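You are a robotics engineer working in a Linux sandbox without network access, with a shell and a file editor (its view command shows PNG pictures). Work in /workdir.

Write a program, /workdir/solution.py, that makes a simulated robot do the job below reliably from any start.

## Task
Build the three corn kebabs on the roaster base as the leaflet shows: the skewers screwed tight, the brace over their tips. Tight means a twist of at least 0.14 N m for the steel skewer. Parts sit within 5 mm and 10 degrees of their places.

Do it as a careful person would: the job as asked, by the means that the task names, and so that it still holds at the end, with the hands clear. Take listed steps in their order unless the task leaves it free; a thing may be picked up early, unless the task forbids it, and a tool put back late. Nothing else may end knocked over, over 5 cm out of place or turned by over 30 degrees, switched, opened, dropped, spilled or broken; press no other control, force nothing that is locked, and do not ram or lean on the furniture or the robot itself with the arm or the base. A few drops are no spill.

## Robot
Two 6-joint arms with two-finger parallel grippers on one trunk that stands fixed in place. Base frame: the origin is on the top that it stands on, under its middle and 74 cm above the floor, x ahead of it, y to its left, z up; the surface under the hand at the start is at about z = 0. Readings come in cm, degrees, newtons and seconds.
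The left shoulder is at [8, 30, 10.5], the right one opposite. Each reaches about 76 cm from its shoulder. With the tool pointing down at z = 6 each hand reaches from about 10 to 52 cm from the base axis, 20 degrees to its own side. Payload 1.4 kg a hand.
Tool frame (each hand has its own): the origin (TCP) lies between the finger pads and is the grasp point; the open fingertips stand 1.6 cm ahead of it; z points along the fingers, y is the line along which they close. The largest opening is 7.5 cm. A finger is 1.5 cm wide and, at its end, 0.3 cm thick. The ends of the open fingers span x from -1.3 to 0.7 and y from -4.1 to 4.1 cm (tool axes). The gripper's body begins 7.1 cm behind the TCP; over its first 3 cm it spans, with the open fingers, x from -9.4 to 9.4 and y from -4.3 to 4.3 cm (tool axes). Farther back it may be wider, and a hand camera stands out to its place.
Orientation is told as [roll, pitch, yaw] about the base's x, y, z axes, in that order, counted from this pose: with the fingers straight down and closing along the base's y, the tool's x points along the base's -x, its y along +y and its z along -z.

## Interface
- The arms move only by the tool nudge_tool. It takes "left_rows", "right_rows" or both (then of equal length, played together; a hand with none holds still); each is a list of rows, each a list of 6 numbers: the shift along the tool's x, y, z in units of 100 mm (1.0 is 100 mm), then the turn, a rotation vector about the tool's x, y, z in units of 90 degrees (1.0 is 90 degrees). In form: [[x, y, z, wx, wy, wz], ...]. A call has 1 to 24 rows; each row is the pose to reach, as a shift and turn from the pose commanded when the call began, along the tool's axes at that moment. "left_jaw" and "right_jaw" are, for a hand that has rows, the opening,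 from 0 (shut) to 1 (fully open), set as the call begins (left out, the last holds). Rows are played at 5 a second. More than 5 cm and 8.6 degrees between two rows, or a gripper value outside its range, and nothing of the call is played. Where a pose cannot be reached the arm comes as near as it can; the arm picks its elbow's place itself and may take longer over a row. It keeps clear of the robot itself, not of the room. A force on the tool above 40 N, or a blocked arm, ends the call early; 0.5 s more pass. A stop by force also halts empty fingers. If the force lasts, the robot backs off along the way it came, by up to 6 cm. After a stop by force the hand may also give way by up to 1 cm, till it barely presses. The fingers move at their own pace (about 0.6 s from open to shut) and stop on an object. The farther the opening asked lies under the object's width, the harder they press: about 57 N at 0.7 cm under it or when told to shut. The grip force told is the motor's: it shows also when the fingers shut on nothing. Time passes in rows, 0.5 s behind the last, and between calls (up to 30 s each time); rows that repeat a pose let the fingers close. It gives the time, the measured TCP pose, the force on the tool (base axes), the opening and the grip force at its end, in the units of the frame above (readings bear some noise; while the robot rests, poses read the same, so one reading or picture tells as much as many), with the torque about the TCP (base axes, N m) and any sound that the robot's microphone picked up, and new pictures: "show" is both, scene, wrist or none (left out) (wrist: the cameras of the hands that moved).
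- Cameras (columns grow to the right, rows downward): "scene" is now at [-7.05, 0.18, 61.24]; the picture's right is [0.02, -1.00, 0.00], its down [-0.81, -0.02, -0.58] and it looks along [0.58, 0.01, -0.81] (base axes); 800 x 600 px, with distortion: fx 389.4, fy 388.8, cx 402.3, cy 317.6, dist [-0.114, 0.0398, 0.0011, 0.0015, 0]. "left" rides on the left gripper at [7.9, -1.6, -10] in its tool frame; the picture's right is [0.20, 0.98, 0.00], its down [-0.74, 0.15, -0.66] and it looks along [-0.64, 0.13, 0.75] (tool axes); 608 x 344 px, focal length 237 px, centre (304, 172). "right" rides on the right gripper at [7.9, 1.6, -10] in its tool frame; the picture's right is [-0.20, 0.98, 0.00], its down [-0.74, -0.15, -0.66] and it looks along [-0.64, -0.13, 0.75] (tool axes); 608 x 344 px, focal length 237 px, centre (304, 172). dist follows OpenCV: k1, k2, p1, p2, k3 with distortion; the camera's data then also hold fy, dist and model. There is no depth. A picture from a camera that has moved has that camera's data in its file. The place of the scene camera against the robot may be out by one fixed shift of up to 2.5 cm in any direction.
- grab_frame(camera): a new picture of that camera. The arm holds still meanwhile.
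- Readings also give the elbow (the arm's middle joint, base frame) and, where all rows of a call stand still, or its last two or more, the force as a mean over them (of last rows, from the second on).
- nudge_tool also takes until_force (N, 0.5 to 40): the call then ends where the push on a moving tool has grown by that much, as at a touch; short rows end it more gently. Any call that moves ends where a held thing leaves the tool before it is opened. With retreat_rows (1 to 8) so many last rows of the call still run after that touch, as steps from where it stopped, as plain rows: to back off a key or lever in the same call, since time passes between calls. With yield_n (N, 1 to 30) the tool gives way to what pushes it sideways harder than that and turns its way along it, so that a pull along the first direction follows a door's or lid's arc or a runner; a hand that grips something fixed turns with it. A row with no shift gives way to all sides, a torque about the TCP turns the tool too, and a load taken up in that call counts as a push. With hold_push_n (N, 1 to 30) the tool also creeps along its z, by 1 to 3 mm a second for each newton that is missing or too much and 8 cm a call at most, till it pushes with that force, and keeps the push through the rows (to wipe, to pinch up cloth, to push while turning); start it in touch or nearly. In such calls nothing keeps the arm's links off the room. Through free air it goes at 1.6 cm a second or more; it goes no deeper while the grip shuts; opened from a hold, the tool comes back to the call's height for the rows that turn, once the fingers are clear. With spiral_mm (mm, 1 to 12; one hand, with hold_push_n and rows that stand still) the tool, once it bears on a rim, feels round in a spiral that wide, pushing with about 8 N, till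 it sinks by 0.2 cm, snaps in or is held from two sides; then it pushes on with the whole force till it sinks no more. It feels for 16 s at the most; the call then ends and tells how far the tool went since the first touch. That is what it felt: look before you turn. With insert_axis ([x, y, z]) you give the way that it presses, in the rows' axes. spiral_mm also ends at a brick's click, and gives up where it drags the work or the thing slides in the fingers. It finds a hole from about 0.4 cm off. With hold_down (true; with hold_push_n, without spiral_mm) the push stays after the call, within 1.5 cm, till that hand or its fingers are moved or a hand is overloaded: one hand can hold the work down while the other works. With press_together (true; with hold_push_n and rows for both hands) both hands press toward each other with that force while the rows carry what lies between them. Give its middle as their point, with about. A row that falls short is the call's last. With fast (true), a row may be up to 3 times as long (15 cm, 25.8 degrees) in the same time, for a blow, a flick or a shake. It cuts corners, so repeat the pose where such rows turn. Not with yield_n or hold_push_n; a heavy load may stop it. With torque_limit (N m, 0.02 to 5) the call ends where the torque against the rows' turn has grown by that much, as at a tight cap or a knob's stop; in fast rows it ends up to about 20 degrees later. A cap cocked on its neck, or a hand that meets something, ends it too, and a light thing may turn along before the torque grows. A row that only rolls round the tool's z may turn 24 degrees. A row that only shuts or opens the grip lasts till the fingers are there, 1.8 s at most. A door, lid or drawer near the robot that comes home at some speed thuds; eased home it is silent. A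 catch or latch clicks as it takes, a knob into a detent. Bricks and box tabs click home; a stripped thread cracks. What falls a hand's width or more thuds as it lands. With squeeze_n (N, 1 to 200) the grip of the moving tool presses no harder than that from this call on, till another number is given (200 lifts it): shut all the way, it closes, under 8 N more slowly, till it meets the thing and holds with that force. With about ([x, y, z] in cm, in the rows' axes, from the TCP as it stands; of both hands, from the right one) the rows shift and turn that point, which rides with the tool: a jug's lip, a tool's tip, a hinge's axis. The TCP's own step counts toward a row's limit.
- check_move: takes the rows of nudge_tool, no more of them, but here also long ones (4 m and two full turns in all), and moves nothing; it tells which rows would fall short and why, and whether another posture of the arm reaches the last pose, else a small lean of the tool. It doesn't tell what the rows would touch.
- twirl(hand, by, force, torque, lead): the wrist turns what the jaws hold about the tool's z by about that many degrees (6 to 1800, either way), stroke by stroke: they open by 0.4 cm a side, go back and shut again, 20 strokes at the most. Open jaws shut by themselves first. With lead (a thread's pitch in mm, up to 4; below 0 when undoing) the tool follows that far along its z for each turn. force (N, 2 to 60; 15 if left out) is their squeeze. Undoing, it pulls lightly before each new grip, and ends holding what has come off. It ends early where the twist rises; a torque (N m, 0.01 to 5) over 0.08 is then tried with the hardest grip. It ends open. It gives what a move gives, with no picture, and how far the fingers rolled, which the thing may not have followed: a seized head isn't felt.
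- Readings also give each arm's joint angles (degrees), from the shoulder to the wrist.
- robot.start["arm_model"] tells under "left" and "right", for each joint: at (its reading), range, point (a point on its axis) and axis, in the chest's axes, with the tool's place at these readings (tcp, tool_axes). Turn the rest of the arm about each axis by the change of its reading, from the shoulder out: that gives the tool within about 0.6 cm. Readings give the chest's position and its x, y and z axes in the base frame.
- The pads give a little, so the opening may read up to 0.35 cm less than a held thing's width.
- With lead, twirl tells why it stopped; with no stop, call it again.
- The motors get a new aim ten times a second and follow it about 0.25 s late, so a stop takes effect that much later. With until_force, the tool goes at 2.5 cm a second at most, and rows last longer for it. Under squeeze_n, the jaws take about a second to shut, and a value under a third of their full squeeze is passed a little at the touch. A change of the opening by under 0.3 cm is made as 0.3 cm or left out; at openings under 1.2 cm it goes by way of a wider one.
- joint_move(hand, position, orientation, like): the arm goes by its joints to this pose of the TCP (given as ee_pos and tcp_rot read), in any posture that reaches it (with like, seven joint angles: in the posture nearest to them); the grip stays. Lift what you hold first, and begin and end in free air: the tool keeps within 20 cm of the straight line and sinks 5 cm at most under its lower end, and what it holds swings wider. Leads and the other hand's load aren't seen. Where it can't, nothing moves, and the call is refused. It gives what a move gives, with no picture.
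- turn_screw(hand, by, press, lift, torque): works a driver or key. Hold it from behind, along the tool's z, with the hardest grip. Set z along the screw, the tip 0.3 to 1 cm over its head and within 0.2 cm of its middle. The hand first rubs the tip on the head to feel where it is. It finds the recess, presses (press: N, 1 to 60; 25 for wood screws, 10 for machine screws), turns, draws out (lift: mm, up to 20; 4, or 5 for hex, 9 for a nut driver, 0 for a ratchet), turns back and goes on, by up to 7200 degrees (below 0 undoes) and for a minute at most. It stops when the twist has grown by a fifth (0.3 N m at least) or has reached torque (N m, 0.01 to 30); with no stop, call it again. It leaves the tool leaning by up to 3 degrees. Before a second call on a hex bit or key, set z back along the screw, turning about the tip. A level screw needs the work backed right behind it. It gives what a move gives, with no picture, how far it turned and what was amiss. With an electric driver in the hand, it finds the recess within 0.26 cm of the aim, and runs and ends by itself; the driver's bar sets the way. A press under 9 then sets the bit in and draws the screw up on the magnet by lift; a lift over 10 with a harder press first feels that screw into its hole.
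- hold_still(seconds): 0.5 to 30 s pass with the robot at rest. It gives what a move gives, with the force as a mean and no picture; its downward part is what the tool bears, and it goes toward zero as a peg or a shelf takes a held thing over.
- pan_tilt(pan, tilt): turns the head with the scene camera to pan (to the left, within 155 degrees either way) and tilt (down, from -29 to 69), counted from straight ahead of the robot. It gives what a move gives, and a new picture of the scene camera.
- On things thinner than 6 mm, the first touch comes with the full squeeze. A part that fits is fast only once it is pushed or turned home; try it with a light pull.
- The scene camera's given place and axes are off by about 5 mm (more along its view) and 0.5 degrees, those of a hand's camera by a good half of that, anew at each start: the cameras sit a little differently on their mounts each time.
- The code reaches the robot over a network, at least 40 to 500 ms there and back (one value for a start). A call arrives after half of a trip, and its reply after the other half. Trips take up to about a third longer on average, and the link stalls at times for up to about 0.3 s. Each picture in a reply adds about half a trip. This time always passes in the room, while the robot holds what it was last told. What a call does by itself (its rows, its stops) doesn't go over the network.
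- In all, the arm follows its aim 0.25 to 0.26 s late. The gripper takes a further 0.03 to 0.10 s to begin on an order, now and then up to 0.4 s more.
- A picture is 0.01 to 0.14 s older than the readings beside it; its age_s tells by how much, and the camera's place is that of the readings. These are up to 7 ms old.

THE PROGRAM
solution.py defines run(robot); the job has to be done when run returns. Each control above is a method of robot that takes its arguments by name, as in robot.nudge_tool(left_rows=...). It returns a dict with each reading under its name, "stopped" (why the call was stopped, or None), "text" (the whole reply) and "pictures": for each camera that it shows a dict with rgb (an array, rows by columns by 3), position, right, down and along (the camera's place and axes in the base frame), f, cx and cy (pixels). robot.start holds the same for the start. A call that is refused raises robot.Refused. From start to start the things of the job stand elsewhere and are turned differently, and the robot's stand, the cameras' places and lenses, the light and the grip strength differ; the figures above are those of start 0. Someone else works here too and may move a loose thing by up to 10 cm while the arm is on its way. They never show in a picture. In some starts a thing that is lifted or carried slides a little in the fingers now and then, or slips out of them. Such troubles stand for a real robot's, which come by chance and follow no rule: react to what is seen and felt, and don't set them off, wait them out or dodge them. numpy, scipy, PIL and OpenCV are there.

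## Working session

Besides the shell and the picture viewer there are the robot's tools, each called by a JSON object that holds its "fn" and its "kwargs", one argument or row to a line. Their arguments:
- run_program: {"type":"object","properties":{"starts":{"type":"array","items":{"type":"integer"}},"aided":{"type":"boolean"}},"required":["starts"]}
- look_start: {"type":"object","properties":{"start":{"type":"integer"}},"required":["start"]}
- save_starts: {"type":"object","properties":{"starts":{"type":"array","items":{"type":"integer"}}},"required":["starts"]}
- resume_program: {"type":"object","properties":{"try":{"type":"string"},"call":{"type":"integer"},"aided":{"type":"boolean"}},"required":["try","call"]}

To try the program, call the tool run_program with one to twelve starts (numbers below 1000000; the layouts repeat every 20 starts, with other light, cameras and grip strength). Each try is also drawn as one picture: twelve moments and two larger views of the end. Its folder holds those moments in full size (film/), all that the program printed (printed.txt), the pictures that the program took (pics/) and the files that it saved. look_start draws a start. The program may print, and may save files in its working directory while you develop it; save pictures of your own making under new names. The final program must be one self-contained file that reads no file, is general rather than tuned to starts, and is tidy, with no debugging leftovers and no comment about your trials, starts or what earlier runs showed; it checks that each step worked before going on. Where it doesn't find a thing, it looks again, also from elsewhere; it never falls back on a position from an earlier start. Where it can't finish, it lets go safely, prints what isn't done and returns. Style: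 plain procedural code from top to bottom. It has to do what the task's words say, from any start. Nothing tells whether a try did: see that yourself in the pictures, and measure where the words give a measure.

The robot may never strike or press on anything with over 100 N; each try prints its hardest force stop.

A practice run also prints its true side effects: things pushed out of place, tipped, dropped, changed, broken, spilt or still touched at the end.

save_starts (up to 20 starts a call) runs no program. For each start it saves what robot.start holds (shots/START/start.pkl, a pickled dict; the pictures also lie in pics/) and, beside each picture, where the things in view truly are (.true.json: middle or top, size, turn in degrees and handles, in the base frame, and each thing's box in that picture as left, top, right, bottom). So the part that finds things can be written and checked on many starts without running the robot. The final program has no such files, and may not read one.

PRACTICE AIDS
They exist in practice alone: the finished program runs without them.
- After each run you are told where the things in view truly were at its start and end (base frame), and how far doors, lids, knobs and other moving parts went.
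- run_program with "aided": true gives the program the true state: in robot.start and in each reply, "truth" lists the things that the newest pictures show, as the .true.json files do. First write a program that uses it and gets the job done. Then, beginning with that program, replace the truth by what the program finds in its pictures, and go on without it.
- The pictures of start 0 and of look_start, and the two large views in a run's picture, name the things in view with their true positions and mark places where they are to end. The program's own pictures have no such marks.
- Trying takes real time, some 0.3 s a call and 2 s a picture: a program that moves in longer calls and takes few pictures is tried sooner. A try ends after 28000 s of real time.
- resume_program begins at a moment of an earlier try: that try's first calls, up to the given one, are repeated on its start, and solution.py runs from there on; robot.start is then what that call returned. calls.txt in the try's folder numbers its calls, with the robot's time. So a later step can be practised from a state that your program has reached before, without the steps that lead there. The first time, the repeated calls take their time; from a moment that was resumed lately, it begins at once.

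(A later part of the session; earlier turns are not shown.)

```bash
cd /workdir && ls && wc -l src/* w/*.py && cat w/build.py
```

```text
pics
runs
shots
solution.py
src
start0
w
  138 src/a_kin.py
  222 src/b_view.py
  122 src/c_cal.py
  118 src/d_move.py
   47 src/e_shapes.py
   32 src/f_room.py
   43 src/g_survey.py
   39 src/h_find.py
   10 w/ba.py
   13 w/build.py
   25 w/cal1.py
   36 w/dev.py
   63 w/devlog.py
   26 w/e1.py
    3 w/e10.py
   31 w/e2.py
   19 w/e3.py
   34 w/e5.py
   43 w/e6.py
   57 w/e7.py
   69 w/e8.py
   72 w/efit.py
   42 w/fing.py
   45 w/fit.py
   35 w/geo.py
   32 w/geo2.py
   39 w/kin0.py
   82 w/lib0.py
   16 w/mm.py
   16 w/mont.py
   98 w/sfm.py
    7 w/t.py
   13 w/t2.py
   13 w/t3.py
   23 w/t4.py
    5 w/t5.py
 1728 total
# build.py final | build.py EXP.py|main [RUN CALL]
import sys,glob,re
a=sys.argv[1:]
parts=[open(f).read() for f in sorted(glob.glob('/workdir/src/[a-y]_*.py'))]
parts.append(open('/workdir/src/z_run.py' if a[0] in('final','main') else a[0]).read())
s='\n'.join(parts)
if a[0]=='final':
    s=''.join(l for l in s.splitlines(True) if '#dev' not in l)
else:
    rp=(glob.glob('/workdir/runs/%s_*'%a[1])[0]+'/log.pkl',int(a[2])) if len(a)>1 else ()
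    s+='\nREPLAY=%r\n'%(rp,)+open('/workdir/w/devlog.py').read()
compile(s,'solution.py','exec')
open('/workdir/solution.py','w').write(s)
```

```bash
cd /workdir && cat src/a_kin.py src/b_view.py
```

```text
"""Builds the three corn kebabs: skewers screwed on, four layers of rounds, the brace on top.

Lengths are in cm, angles in degrees, forces in N. A pose is (point, 3x3 matrix of axes).
"""
from types import SimpleNamespace

import cv2
import numpy as np
from scipy import sparse
from scipy.sparse.csgraph import connected_components
from scipy.sparse.linalg import spsolve
from scipy.spatial import ConvexHull, KDTree
from scipy.spatial.distance import cdist
from scipy.spatial.transform import Rotation

HANDS = ("left", "right")
SIDE = {"left": 1, "right": -1}
UP = np.array([0.0, 0.0, 1.0])
TOOL_DOWN = np.diag([-1.0, 1.0, -1.0])
JOINT_LOW = np.array([-148.0, -88, 2, -88, -88, -118])
JOINT_HIGH = np.array([148.0, 118, 175, 88, 88, 118])
FULL_OPEN = 7.5

S = SimpleNamespace()  # what the program knows about the robot and the table


# ---------------------------------------------------------------- geometry and kinematics

def unit(v):
    return v / np.maximum(np.linalg.norm(v, axis=-1, keepdims=True), 1e-9)


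def norm(v):
    return float(np.linalg.norm(v))


def turn(vector):
    """The matrix of a rotation vector."""
    return Rotation.from_rotvec(vector, degrees=True).as_matrix()


def turn_of(matrix):
    return Rotation.from_matrix(matrix).as_rotvec(degrees=True)


def about(axis, angle):
    """The turn about the base's x (0), y (1) or z (2)."""
    c, s = np.cos(np.radians(angle)), np.sin(np.radians(angle))
    i, j = (axis + 1) % 3, (axis + 2) % 3
    m = np.eye(3)
    m[i, i], m[i, j], m[j, i], m[j, j] = c, -s, s, c
    return m


def heading(angle):
    return np.array([np.cos(np.radians(angle)), np.sin(np.radians(angle)), 0.0])


def bearing(v):
    return float(np.degrees(np.arctan2(v[1], v[0])))


def wrap(angle, period=360):
    return (angle + period / 2) % period - period / 2


def tool_axes(yaw, pitch, roll=0.0):
    """The fingers point down, swung by pitch toward the heading yaw; the camera trails."""
    return about(2, yaw) @ about(1, -pitch) @ about(0, roll) @ TOOL_DOWN


def shoulder(hand):
    return np.array([6.0, 30.0 * SIDE[hand], 10.5])


def linkage(hand, q):
    """The shoulder, elbow, wrist pitch joint, wrist and TCP, and the tool's axes."""
    swing = about(2, q[0])
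    first = shoulder(hand) + 2 * swing[:, 0]
    elbow = first + swing @ about(1, q[1]) @ [0, 0, 26.4]
    knuckle = elbow + swing @ about(1, q[1] + q[2] - 90) @ [24.5, 0, 6]
    axes = swing @ about(1, q[1] + q[2] + q[3] - 180)
    wrist = knuckle - 7.4 * axes[:, 2]
    axes = axes @ about(0, q[4]) @ about(2, q[5]) @ TOOL_DOWN
    return np.array([first, elbow, knuckle, wrist, wrist + axes @ [4.4, 0, 16.63]]), axes


def forward(hand, q):
    points, axes = linkage(hand, q)
    return points[4], axes


def inverse(hand, point, axes):
    """The six joint angles for a pose; beyond reach the elbow's angle is out of its range."""
    wrist = point - axes @ [4.4, 0, 16.63] - shoulder(hand)
    swing = bearing(wrist)
    z = about(2, -swing) @ axes[:, 2]
    pitch, side = np.arctan2(-z[0], -z[2]), np.degrees(np.arcsin(np.clip(z[1], -1, 1)))
    rest = (about(2, swing) @ about(1, np.degrees(pitch)) @ about(0, side) @ TOOL_DOWN).T @ axes
    out, high = norm(wrist[:2]) - 2 + 7.4 * np.sin(pitch), wrist[2] + 7.4 * np.cos(pitch)
    upper, fore, crook = 26.4, np.hypot(24.5, 6), np.arctan2(6, 24.5)
    cosine = (out ** 2 + high ** 2 - upper ** 2 - fore ** 2) / (2 * upper * fore)
    bend = np.arccos(np.clip(cosine, -1, 1))
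    lift = np.arctan2(out, high) - np.arctan2(fore * np.sin(bend), upper + fore * np.cos(bend))
    lift, elbow, pitch = np.degrees([lift, bend + crook, pitch])
    return np.array([swing, lift, elbow if cosine < 0.97 else -90.0, pitch + 180 - lift - elbow,
                     side, -bearing(rest[:, 0])])


def joint_error(hand, q, fault):
    """How far the joints truly lie from their readings: fixed offsets, and sag under the weight."""
    points, axes = linkage(hand, q)
    middles = np.vstack([(points[:3] + points[1:4]) / 2, points[3] + 6 * axes[:, 2]])
    weights = np.array([13.0, 10, 4.5, 11])
    load = [weights[j:] @ (middles[j:] - points[j]) @ heading(q[0]) / 100 for j in range(3)]
    load += [weights[3] * 0.06 * (axes[:, 2] @ heading(q[0] + 90)) * -1]
    return fault[:6] + np.r_[0, fault[6:10] * load, 0]


def true_pose(hand, q, fault=None):
    """Where the tool truly is at the joint readings q."""
    fault = S.fault[hand] if fault is None else fault
    point, axes = forward(hand, q + joint_error(hand, q, fault))
    tilt = turn(fault[13:16])
    return shoulder(hand) + fault[10:13] + tilt @ (point - shoulder(hand)), tilt @ axes


def joints_for(hand, point, axes):
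    """The joint readings at which the tool truly has this pose."""
    fault = S.fault[hand]
    tilt = turn(fault[13:16]).T
    q = inverse(hand, shoulder(hand) + tilt @ (point - shoulder(hand) - fault[10:13]), tilt @ axes)
    return q - joint_error(hand, q, fault)


def joint_room(q):
    return float(min((q - JOINT_LOW).min(), (JOINT_HIGH - q).min()))


# ---------------------------------------------------------------- pictures, and fitting shapes to them

# The right hand's camera and the straight edges of its open gripper, in tool axes.
# The left hand is the mirror image. The first five edges ride with the finger at -y.
CAMERA_EYE = np.array([7.86, 1.63, -10.01])
CAMERA_AXES = turn([-29.499, -36.244, 96.816])
GRIPPER_EDGES = np.array([
    [0.88, -3.90, 0.82, 0.86, -4.32, -1.43], [0.88, -4.41, -1.78, 0.88, -5.74, -4.90],
    [0.84, -5.88, -5.32, 0.84, -5.88, -6.94], [-0.59, -3.72, 1.12, -4.19, -3.72, -3.77],
    [0.78, -2.62, -6.51, 0.77, -0.68, -6.51], [0.85, 3.92, 0.72, 0.86, 4.29, -1.35],
    [0.84, 4.45, -1.83, 0.88, 5.98, -5.56], [0.84, 6.05, -5.75, 0.86, 6.03, -6.31],
    [-1.02, 3.71, 1.51, -4.97, 3.77, -5.07], [-0.06, 0.24, -7.12, -0.05, 2.78, -7.12]]).reshape(-1, 2, 3)


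def box(xs, ys, zs):
    return [[x, y, z] for x in xs for y in ys for z in zs]


# The convex parts of that hand; a finger is given as when it is shut.
FINGER_WAIST = box((-3.6, 0.9), (0, 1.15), (-2.6,))
FINGER_PARTS = [ConvexHull(box((-1.0, 0.9), (0, 0.3), (1.6,)) + FINGER_WAIST),
                ConvexHull(FINGER_WAIST + box((-9.4, 0.9), (0, 2.3), (-5.5, -7.1)))]
BODY_PARTS = [ConvexHull(box((-9.4, 0.9), (-4.3, 4.3), (-6.4, -10.2))),
              ConvexHull(box((-8, -0.8), (-2, 2), (-10, -20)) + box((-6.4, -2.4), (-3.6, 3.6), (-10, -20))),
              ConvexHull(box((6.8, 10), (0.1, 3.3), (-9.1, -12.3))),
              ConvexHull(box((-2,), (-0.2, 0.8), (-11, -12.1)) + box((7,), (1, 2), (-10.8, -11.9)))]


def mirror(hand):
    return np.array([1.0, -SIDE[hand], 1.0])


def camera_on_tool(hand, mount):
    flip = mirror(hand)
    return CAMERA_EYE * flip + mount[:3], turn(mount[3:6]) @ (flip[:, None] * CAMERA_AXES * [flip[1], 1, 1])


def project(view, points):
    local = (np.asarray(points) - view.eye) @ view.axes
    return local[..., :2] / np.maximum(local[..., 2:], 0.5) * view.f + view.middle


def rays(view, pixels):
    flat = (np.asarray(pixels, float) - view.middle) / view.f
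    return unit(np.concatenate([flat, np.ones_like(flat[..., :1])], -1) @ view.axes.T)


def at_height(view, pixels, height):
    ray = rays(view, pixels)
    return view.eye + ray * (height - view.eye[2]) / np.minimum(ray[..., 2:], -1e-3)


def sample(image, pixels):
    """The image's values at an array of pixel places (zero outside)."""
    pixels = np.asarray(pixels, np.float32)
    grid = pixels.reshape(-1, pixels.shape[-2], 2)
    values = [cv2.remap(image, part, None, cv2.INTER_LINEAR) for part in np.array_split(grid, len(grid) // 30000 + 1)]
    return np.concatenate(values).reshape(pixels.shape[:-1] + image.shape[2:]).astype(np.float32)


def make_view(name, picture, arms):
    """A picture, free of distortion, with the pose of its camera. arms: each hand's joints and opening."""
    rgb, middle = picture["rgb"], np.array([picture["cx"], picture["cy"]]) - 0.5
    frame = np.ones(rgb.shape[:2], np.uint8)
    if picture.get("dist") is not None:
        lens = np.array([[picture["f"], 0, middle[0]], [0, picture["fy"], middle[1]], [0, 0, 1]])
        plain = np.array([[picture["f"], 0, middle[0]], [0, picture["f"], middle[1]], [0, 0, 1]])
        maps = cv2.initUndistortRectifyMap(lens, np.array(picture["dist"]), None, plain, rgb.shape[1::-1], cv2.CV_32FC1)
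        rgb, frame = cv2.remap(rgb, *maps, cv2.INTER_CUBIC), cv2.remap(frame, *maps, cv2.INTER_NEAREST)
    left, _, right = np.linalg.svd(np.array([picture["right"], picture["down"], picture["along"]]).T)
    view = SimpleNamespace(name=name, image=cv2.GaussianBlur(rgb, (0, 0), 0.5), frame=frame, middle=middle, arms=arms,
                           told=(np.array(picture["position"], float), left @ right, picture["f"]))
    place_view(view)
    return view


def camera_pose(view, fault, slack=0.0):
    """The eye, axes and focal length of a view, given the faults of its arm or of the head."""
    eye, axes, f = view.told
    if view.name == "scene":
        return eye + fault[:3], turn(fault[3:6]) @ axes, f
    point, tool = true_pose(view.name, view.arms[view.name][0] + slack, fault)
    eye, axes = camera_on_tool(view.name, fault[16:22])
    return point + tool @ eye, tool @ axes, f * (1 + fault[22])


def hide(view, points):
    """Marks the part of a picture that these points span as covered."""
    cv2.fillConvexPoly(view.free, cv2.convexHull(np.round(project(view, points)).astype(np.int32)), 0)
    view.fields = {}


def place_view(view, slack=0.0):
    """Works out the camera's pose, and which part of its picture the robot does not cover."""
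    view.eye, view.axes, view.f = camera_pose(view, S.fault[view.name], slack)
    view.free = view.frame.copy()
    for hand in HANDS if view.name == "scene" else [view.name]:
        q, width = view.arms[hand]
        view.tool = true_pose(hand, q + slack)
        parts = [(part.points + [0, width / 2, 0]) * [1, side, 1] for part in FINGER_PARTS for side in (1, -1)]
        for part in parts + [part.points for part in BODY_PARTS[:4 if view.name == "scene" else 1]]:
            hide(view, view.tool[0] + (part * mirror(hand)) @ view.tool[1].T)
        if view.name == "scene":
            knots = np.vstack([shoulder(hand) * [1, 1, 0], linkage(hand, q)[0][:4]])
            girth = unit(lattice((1, 1), (1, 1), (1, 1)))
            for ends, radius in zip(zip(knots, knots[1:]), (4.5, 4.2, 3.6, 3.6)):
                hide(view, np.vstack([end + radius * girth for end in ends]))
    view.free = cv2.erode(view.free, np.ones((3, 3)))


def shows(view, points):
    """Whether the points lie in the part of the picture that is not covered."""
    points = np.reshape(points, (-1, 3))
    return (sample(view.free, project(view, points)) > 0.5) & ((points - view.eye) @ view.axes[:, 2] > 3)


def nearest_views(views, point, count=8):
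    return sorted([view for view in views if shows(view, point)[0]], key=lambda v: norm(v.eye - point) / v.f)[:count]


def rim(centre, axis, radius, eye, part="all", count=16):
    """Points on a circle: all of it, or the arc that is near to or far from the eye."""
    toward = eye - centre - axis * ((eye - centre) @ axis) + 1e-6
    first = unit(toward)
    limit = np.arccos(min(radius / norm(toward), 0.99))
    if part == "all":
        angles = np.linspace(-np.pi, np.pi, 2 * count, endpoint=False)
    elif part == "near":
        angles = np.linspace(-0.9, 0.9, count) * limit
    else:
        angles = np.pi + np.linspace(-0.95, 0.95, count) * (np.pi - limit)
    return centre + radius * (np.outer(np.cos(angles), first) + np.outer(np.sin(angles), np.cross(axis, first)))


def flanks(foot, axis, radius, low, high, eye, count=6):
    """The two straight outlines of a cylinder."""
    across = unit(np.cross(axis, eye - foot)) * radius
    line = foot + np.outer(np.linspace(low, high, count), axis)
    return [line + across, line - across]


def outline(view, shape, x):
    """The pixels of a shape's curves, their normals and where each curve ends."""
    curves = [project(view, curve) for curve in shape(x, view)]
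    normals = [unit(np.gradient(curve, axis=0)[:, ::-1] * [1, -1]) for curve in curves]
    return np.vstack(curves), np.vstack(normals), np.cumsum([len(curve) for curve in curves])


def nearest_edges(view, shape, x, span):
    """For each point of the outline, the edge of the picture across it, and that edge's weight."""
    pixels, normals, ends = outline(view, shape, x)
    steps = np.arange(-span - 1, span + 1.01, 0.5)
    places = pixels[:, None] + steps[:, None] * normals[:, None]
    profiles = sample(view.image, places)
    slopes = np.split(profiles[:, 2:] - profiles[:, :-2], ends[:-1])
    slopes = np.linalg.norm(np.vstack([cv2.blur(part, (1, 3), borderType=cv2.BORDER_REPLICATE) for part in slopes]), axis=2)
    peaks = (slopes[:, 1:-1] >= slopes[:, 2:]) & (slopes[:, 1:-1] >= slopes[:, :-2])
    best = (peaks * np.sqrt(slopes[:, 1:-1]) * np.exp(-0.5 * (steps[2:-2] / span) ** 2)).argmax(1)
    before, top, after = (slopes[np.arange(len(best)), best + k] for k in range(3))
    offsets = steps[best + 2] + 0.25 * np.clip((before - after) / (before - 2 * top + after - 1e-6), -2, 2)
    seen = sample(view.free, places).min(1) > 0.99
    return pixels + offsets[:, None] * normals, normals, seen * peaks.any(1) * np.clip((top - 3) / 12, 0, 1), seen


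def fit(views, shape, start, spread, spans=(4, 3, 2, 1.5), prior=None):
    """The parameters that lay a shape's curves on the pictures' edges, and the share that then lies on one."""
    x, spread = np.array(start, float), np.array(spread, float)
    prior = x.copy() if prior is None else prior
    loose = np.flatnonzero(spread)
    for span in spans:
        targets, normals, weights, seen = map(np.concatenate, zip(*[nearest_edges(v, shape, x, span) for v in views]))
        trials = np.vstack([x, x + 0.01 * np.diag(spread)[loose]])
        pixels = np.array([np.vstack([project(v, np.vstack(shape(trial, v))) for v in views]) for trial in trials])
        slope = ((pixels[1:] - pixels[0]) * normals).sum(2).T * 100
        gap = ((targets - pixels[0]) * normals).sum(1)
        step = np.zeros(len(loose))
        for _ in range(4):
            weighted = slope.T * weights / (1 + ((gap - slope @ step) * 3 / span) ** 2)
            step = np.linalg.solve(weighted @ slope + np.eye(len(loose)),
                                   weighted @ gap - (x - prior)[loose] / spread[loose])
        x[loose] += step * spread[loose]
    return x, float((weights * (abs(gap - slope @ step) < 0.8)).sum() / max(seen.sum(), 0.2 * len(seen)))


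def edge_field(view, blur):
    """The direction of the edges near each pixel (as a doubled angle), of length 1000 at a clear edge."""
    if blur not in view.fields:
        gx, gy = cv2.Sobel(view.image, cv2.CV_32F, 1, 0) / 8, cv2.Sobel(view.image, cv2.CV_32F, 0, 1) / 8
        xx, xy, yy = (gx * gx).sum(2), (gx * gy).sum(2), (gy * gy).sum(2)
        field = np.dstack([xx - yy, 2 * xy]) * (view.free / (xx + yy + 60))[..., None]
        view.fields[blur] = (cv2.GaussianBlur(field, (0, 0), blur) * 1000).astype(np.int16)
    return view.fields[blur]


def along_edges(view, pixels, directions, blur):
    """From 1 where an edge runs in the given direction to -1 where one runs across it."""
    field, (u, v) = sample(edge_field(view, blur), pixels) / 1000, np.moveaxis(unit(directions), -1, 0)
    return field[..., 0] * (v * v - u * u) - field[..., 1] * 2 * u * v


def lattice(*ranges):
    """All combinations of offsets; a range is (reach, step), or 0 for none."""
    axes = [np.arange(-r[0], r[0] + 1e-6, r[1]) if r else [0.0] for r in ranges]
    return np.stack(np.meshgrid(*axes, indexing="ij"), -1).reshape(-1, len(ranges))


def match(views, shape, x, offsets, blur=1.0):
    """How well the shape lies along edges at each of these small changes of its parameters."""
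    x, used, total = np.array(x, float), np.flatnonzero(offsets.any(0)), 0
    for view in views:
        pixels, normals, _ = outline(view, shape, x)
        slope = [project(view, np.vstack(shape(x + 0.01 * np.eye(len(x))[k], view))) - pixels for k in used]
        places = pixels + np.tensordot(offsets[:, used], np.array(slope).reshape(len(used), len(pixels), 2) * 100, 1)
        total = total + along_edges(view, places, normals[:, ::-1] * [1, -1], blur).mean(1)
    return total / len(views)


def search(views, shape, x, offsets, blur=1.0):
    scores = match(views, shape, x, offsets, blur)
    return x + offsets[scores.argmax()], float(scores.max())
```

```bash
cd /workdir && cat src/c_cal.py src/d_move.py
```

```text
# ---------------------------------------------------------------- calibration

# How large the faults may be. An arm: joint offsets, sag, place and tilt of its foot,
# shift and turn of its camera, focal length. The head: shift and turn of its camera.
ARM_SPREAD = np.array([1.5] * 3 + [3] * 3 + [0.04, 0.04, 0.2, 0.3] + [0.1] * 3 + [0.1] * 3 + [0.05] * 3 + [0.15] * 3 + [0.003])
HEAD_SPREAD = np.array([1.5] * 3 + [0.7] * 3)
USUAL_FAULT = np.r_[np.zeros(6), 0.04, 0.01, 0.3, 0.65, np.zeros(13)]
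JOINT_SLACK = np.array([0.13, 0.08, 0.08, 0.08, 0.08, 0.08])


def find_mount(hand, views):
    """How the camera sits on the hand, from the edges of the open fingers."""
    eye, axes = camera_on_tool(hand, np.zeros(6))
    image = np.median([view.image for view in views], axis=0).astype(np.uint8)
    still = SimpleNamespace(image=image, free=np.ones(image.shape[:2], np.uint8), fields={},
                            eye=eye, axes=axes, f=views[0].told[2], middle=views[0].middle)
    lines = [np.linspace(a, b, 14) for a, b in GRIPPER_EDGES * mirror(hand)]

    def shape(x, view):
        return [(line - eye - x[:3]) @ turn(x[3:]) + eye for line in lines]

    x, _ = search([still], shape, np.zeros(6), lattice((0.9, 0.06), (0.9, 0.06), (0.9, 0.06), 0, 0, 0), 1.5)
    return fit([still], shape, x, [0.3] * 6)[0]


def feature_tracks(views):
    """Spots that several pictures show: rows of (view, spot, column, row), and the spots' places."""
    sift = cv2.SIFT_create(1200, contrastThreshold=0.015, enable_precise_upscale=True)
    pixels, marks = [], []
    for view in views:
        mask = cv2.erode(view.free, np.ones((15, 15)))
        keys, found = sift.detectAndCompute(cv2.cvtColor(view.image, cv2.COLOR_RGB2GRAY), mask)
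        small = [k for k, key in enumerate(keys) if key.size < 12]
        pixels.append(np.array([keys[k].pt for k in small]).reshape(-1, 2))
        marks.append(np.sqrt(found[small] / found[small].sum(1, keepdims=True)) if small else np.zeros((0, 128)))
    first = np.cumsum([0] + [len(p) for p in pixels])
    links = []
    for i, j in zip(*np.tril_indices(len(views), -1)):
        if min(len(marks[i]), len(marks[j])) < 15:
            continue
        gaps = 1 - marks[i] @ marks[j].T
        two = np.partition(gaps, 1, axis=1)
        partner = gaps.argmin(1)
        own = np.flatnonzero((two[:, 0] < 0.6 * two[:, 1]) & (gaps.argmin(0)[partner] == np.arange(len(gaps))))
        if len(own) < 12:
            continue
        flat = [(pixels[k][chosen] - views[k].middle) / views[k].f for k, chosen in ((i, own), (j, partner[own]))]
        _, agree = cv2.findEssentialMat(*flat, np.eye(3), cv2.RANSAC, 0.999, 0.003)
        if agree is not None and agree.sum() >= 12:
            own = own[agree.ravel() > 0]
            links += zip(first[i] + own, first[j] + partner[own])
    graph = sparse.coo_matrix((np.ones(len(links)), np.array(links, int).reshape(-1, 2).T), shape=(first[-1],) * 2)
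    labels = connected_components(graph, directed=False)[1]
    owner = np.repeat(np.arange(len(views)), np.diff(first))
    lines = np.vstack([rays(view, p) for view, p in zip(views, pixels)])
    eyes, pixels = np.array([view.eye for view in views])[owner], np.vstack(pixels)
    rows, spots = [], []
    for label in np.flatnonzero(np.bincount(labels) >= 3):
        track = np.flatnonzero(labels == label)
        across = np.eye(3) - lines[track, :, None] * lines[track, None, :]
        if len(set(owner[track])) < 0.9 * len(track) or np.linalg.eigvalsh(across.mean(0))[0] < 0.005:
            continue
        spot = np.linalg.solve(across.sum(0), np.einsum("nij,nj->i", across, eyes[track]))
        if norm(spot - [40, 0, 10]) < 65 and (((spot - eyes[track]) * lines[track]).sum(1) > 5).all():
            rows += [(owner[k], len(spots), *pixels[k]) for k in track]
            spots.append(spot)
    return np.array(rows), np.array(spots)


def calibrate(views):
    """Finds the faults of both arms and of the head's camera with which all the pictures agree."""
    for hand in HANDS:
        S.fault[hand][16:22] = find_mount(hand, [view for view in views if view.name == hand])
    for view in views:
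        place_view(view)
    rows, spots = feature_tracks(views)
    if len(spots) < 40:
        return False
    which, spot, count = rows[:, 0].astype(int), rows[:, 1].astype(int), len(rows)
    prior = np.concatenate([S.fault["left"], S.fault["right"], S.fault["scene"], np.zeros(6 * len(views))])
    spread = np.concatenate([ARM_SPREAD, ARM_SPREAD, HEAD_SPREAD, np.tile(JOINT_SLACK, len(views))])
    faults = dict(zip(HANDS + ("scene",), np.split(np.arange(2 * len(ARM_SPREAD) + 6), len(ARM_SPREAD) * np.array([1, 2]))))
    slacks = np.arange(len(prior) - 6 * len(views), len(prior)).reshape(-1, 6)
    x = prior.copy()
    for scale in (20, 10, 6, 4, 3, 2, 1.5, 1, 1, 0.7, 0.5, 0.5, 0.5):
        poses, chain = [], np.zeros((7 * len(views), len(x)))
        for i, view in enumerate(views):
            poses.append(camera_pose(view, x[faults[view.name]], x[slacks[i]]))
            for k in np.r_[faults[view.name], slacks[i]]:
                y = x.copy()
                y[k] += 0.01 * spread[k]
                eye, axes, f = camera_pose(view, y[faults[view.name]], y[slacks[i]])
                change = np.r_[eye - poses[i][0], np.radians(turn_of(axes @ poses[i][1].T)), f - poses[i][2]]
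                chain[7 * i:7 * i + 7, k] = 100 * change
        eyes, axes, f = (np.array(part)[which] for part in zip(*poses))
        reach = spots[spot] - eyes
        local = np.einsum("nij,ni->nj", axes, reach)
        flat = local[:, :2] / local[:, 2:]
        miss = flat * f[:, None] + np.array([view.middle for view in views])[which] - rows[:, 2:]
        weight = 2 / np.sqrt(1 + (miss ** 2).sum(1) / scale ** 2) * (np.linalg.norm(miss, axis=1) < 5 * scale)
        by_spot = np.concatenate([np.tile(np.eye(2), (count, 1, 1)), -flat[..., None]], 2) @ axes.transpose(0, 2, 1)
        by_spot *= (f / local[:, 2])[:, None, None]
        by_view = np.concatenate([-by_spot, np.cross(by_spot, reach[:, None]), flat[..., None]], 2)
        by_view, by_spot = (sparse.bsr_matrix((block * weight[:, None, None], index, np.arange(count + 1)),
                                              shape=(2 * count, block.shape[2] * size)).tocsr()
                            for block, index, size in ((by_view, which, len(views)), (by_spot, spot, len(spots))))
        whole = sparse.hstack([by_view @ sparse.csr_matrix(chain), by_spot])
        hold = np.r_[np.ones(len(x)), np.full(spots.size, 0.01)]
        pull = np.r_[(x - prior) / spread, np.zeros(spots.size)]
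        step = -spsolve((whole.T @ whole + sparse.diags(hold)).tocsc(),
                        whole.T @ (miss * weight[:, None]).ravel() + pull)
        x += step[:len(x)] * spread
        spots += step[len(x):].reshape(-1, 3)
    for name in faults:
        S.fault[name] = x[faults[name]]
    for view, slack in zip(views, slacks):
        place_view(view, x[slack])
    S.spots = spots[np.bincount(spot, np.linalg.norm(miss, axis=1) < 0.7, len(spots)) >= 3]
    note("calibrated", len(S.spots), "spots", np.percentile(np.linalg.norm(miss, axis=1), [50, 75]), "slack", x[slacks[[v.name != "scene" for v in views]]].std(0))  #dev
    return np.median(np.linalg.norm(miss, axis=1)) < 0.8


# ---------------------------------------------------------------- moving

class Trouble(Exception):
    """A step did not work."""


def told_pose(hand):
    axes = Rotation.from_euler("xyz", S.reply[hand + "_tcp_rot"], degrees=True).as_matrix() @ TOOL_DOWN
    return np.array(S.reply[hand + "_ee_pos"]), axes


def joints(hand):
    return inverse(hand, *told_pose(hand))


def pose(hand):
    return true_pose(hand, joints(hand))


def opening(hand):
    return S.reply[hand + "_width"]


def force(hand):
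    return np.array(S.reply[hand + "_ft_force"])


def torque(hand):
    return np.array(S.reply[hand + "_wrist_torque"])


def play(hand, path, jaw=None, **options):
    """One call through these joint angles. Tells why it was stopped, if it was."""
    point, axes = forward(hand, S.command[hand])
    poses = [forward(hand, q) for q in path]
    options[hand + "_rows"] = [np.r_[axes.T @ (p - point) / 10, turn_of(axes.T @ a) / 90].tolist() for p, a in poses]
    if jaw is not None:
        options[hand + "_jaw"] = float(np.clip(jaw / FULL_OPEN, 0, 1))
    S.reply = S.robot.nudge_tool(**options)
    lost = S.reply["stopped"] or norm(poses[-1][0] - told_pose(hand)[0]) > 3
    S.command[hand] = joints(hand) if lost else path[-1]
    if lost:
        S.goal[hand] = joints(hand)
    return S.reply["stopped"]


def pace(hand, path, step):
    """A path of joint angles cut anew into rows of even length that ease in and out."""
    poses = [forward(hand, q) for q in path]
    lengths = [max(norm(b[0] - a[0]) / step, norm(turn_of(a[1].T @ b[1])) / min(8, 4 * step), 1e-6)
               for a, b in zip(poses, poses[1:])]
    done = np.r_[0, np.cumsum(lengths)]
    weights = np.r_[0.5, np.ones(max(int(np.ceil(done[-1] - 1.25)), 0)), 0.5, 0.25] if done[-1] > 0.3 else np.ones(1)
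    stops = np.cumsum(weights) / weights.sum() * done[-1]
    return np.array([np.interp(stops, done, column) for column in np.array(path).T]).T


def follow(hand, path, step=3.5, wait=0, jaw=None, **options):
    """Takes the hand along a path of joint angles that begins at its last goal."""
    offset = S.command[hand] - S.goal[hand]
    rows = pace(hand, [S.goal[hand]] + list(path), step)
    rows = rows + offset * (abs(rows - S.goal[hand]) < 0.5)
    rows = [S.command[hand]] * wait + list(rows)
    S.goal[hand] = np.array(path[-1])
    for first in range(0, len(rows), 24):
        stopped = play(hand, rows[first:first + 24], jaw, **options)
        if stopped:
            return stopped
    return None


def line(hand, start, end):
    """The joint angles along a straight way between two poses."""
    swing = turn_of(start[1].T @ end[1])
    count = int(max(norm(end[0] - start[0]) / 1.5, norm(swing) / 5)) + 1
    return [joints_for(hand, start[0] + (end[0] - start[0]) * k / count, start[1] @ turn(swing * k / count))
            for k in range(1, count + 1)]


def goal(hand):
    return true_pose(hand, S.goal[hand])


def move(hand, point, axes=None, **options):
    """Takes the tool along a straight line to a pose."""
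    start = goal(hand)
    path = line(hand, start, (np.array(point, float), start[1] if axes is None else axes))
    if min(joint_room(q) for q in path) < 0:
        raise Trouble(f"the {hand} hand does not reach {np.round(point)}")
    return follow(hand, path, **options)


def settle(hand, within=0.07, ahead=np.zeros(3)):
    """Works against the joints' friction until the point ahead of the TCP is at its goal."""
    for _ in range(5):
        (point, axes), (wanted, wanted_axes) = pose(hand), goal(hand)
        if norm(point + axes @ ahead - wanted - wanted_axes @ ahead) < within:
            return
        offset = np.clip(S.command[hand] - joints(hand), -1.2, 1.2)
        play(hand, [S.goal[hand] + offset])


def grip(hand, width, squeeze=200, rows=4):
    play(hand, [S.command[hand]] * rows, width, squeeze_n=squeeze)
    return opening(hand)


def look(name):
    picture = S.robot.grab_frame(camera=name)["pictures"][name]
    return make_view(name, picture, {hand: (joints(hand), opening(hand)) for hand in HANDS})


def begin(robot):
    S.robot, S.reply = robot, robot.start
    S.fault = {"left": USUAL_FAULT.copy(), "right": USUAL_FAULT.copy(), "scene": np.zeros(6)}
    S.command = {hand: joints(hand) for hand in HANDS}
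    S.goal = dict(S.command)
```

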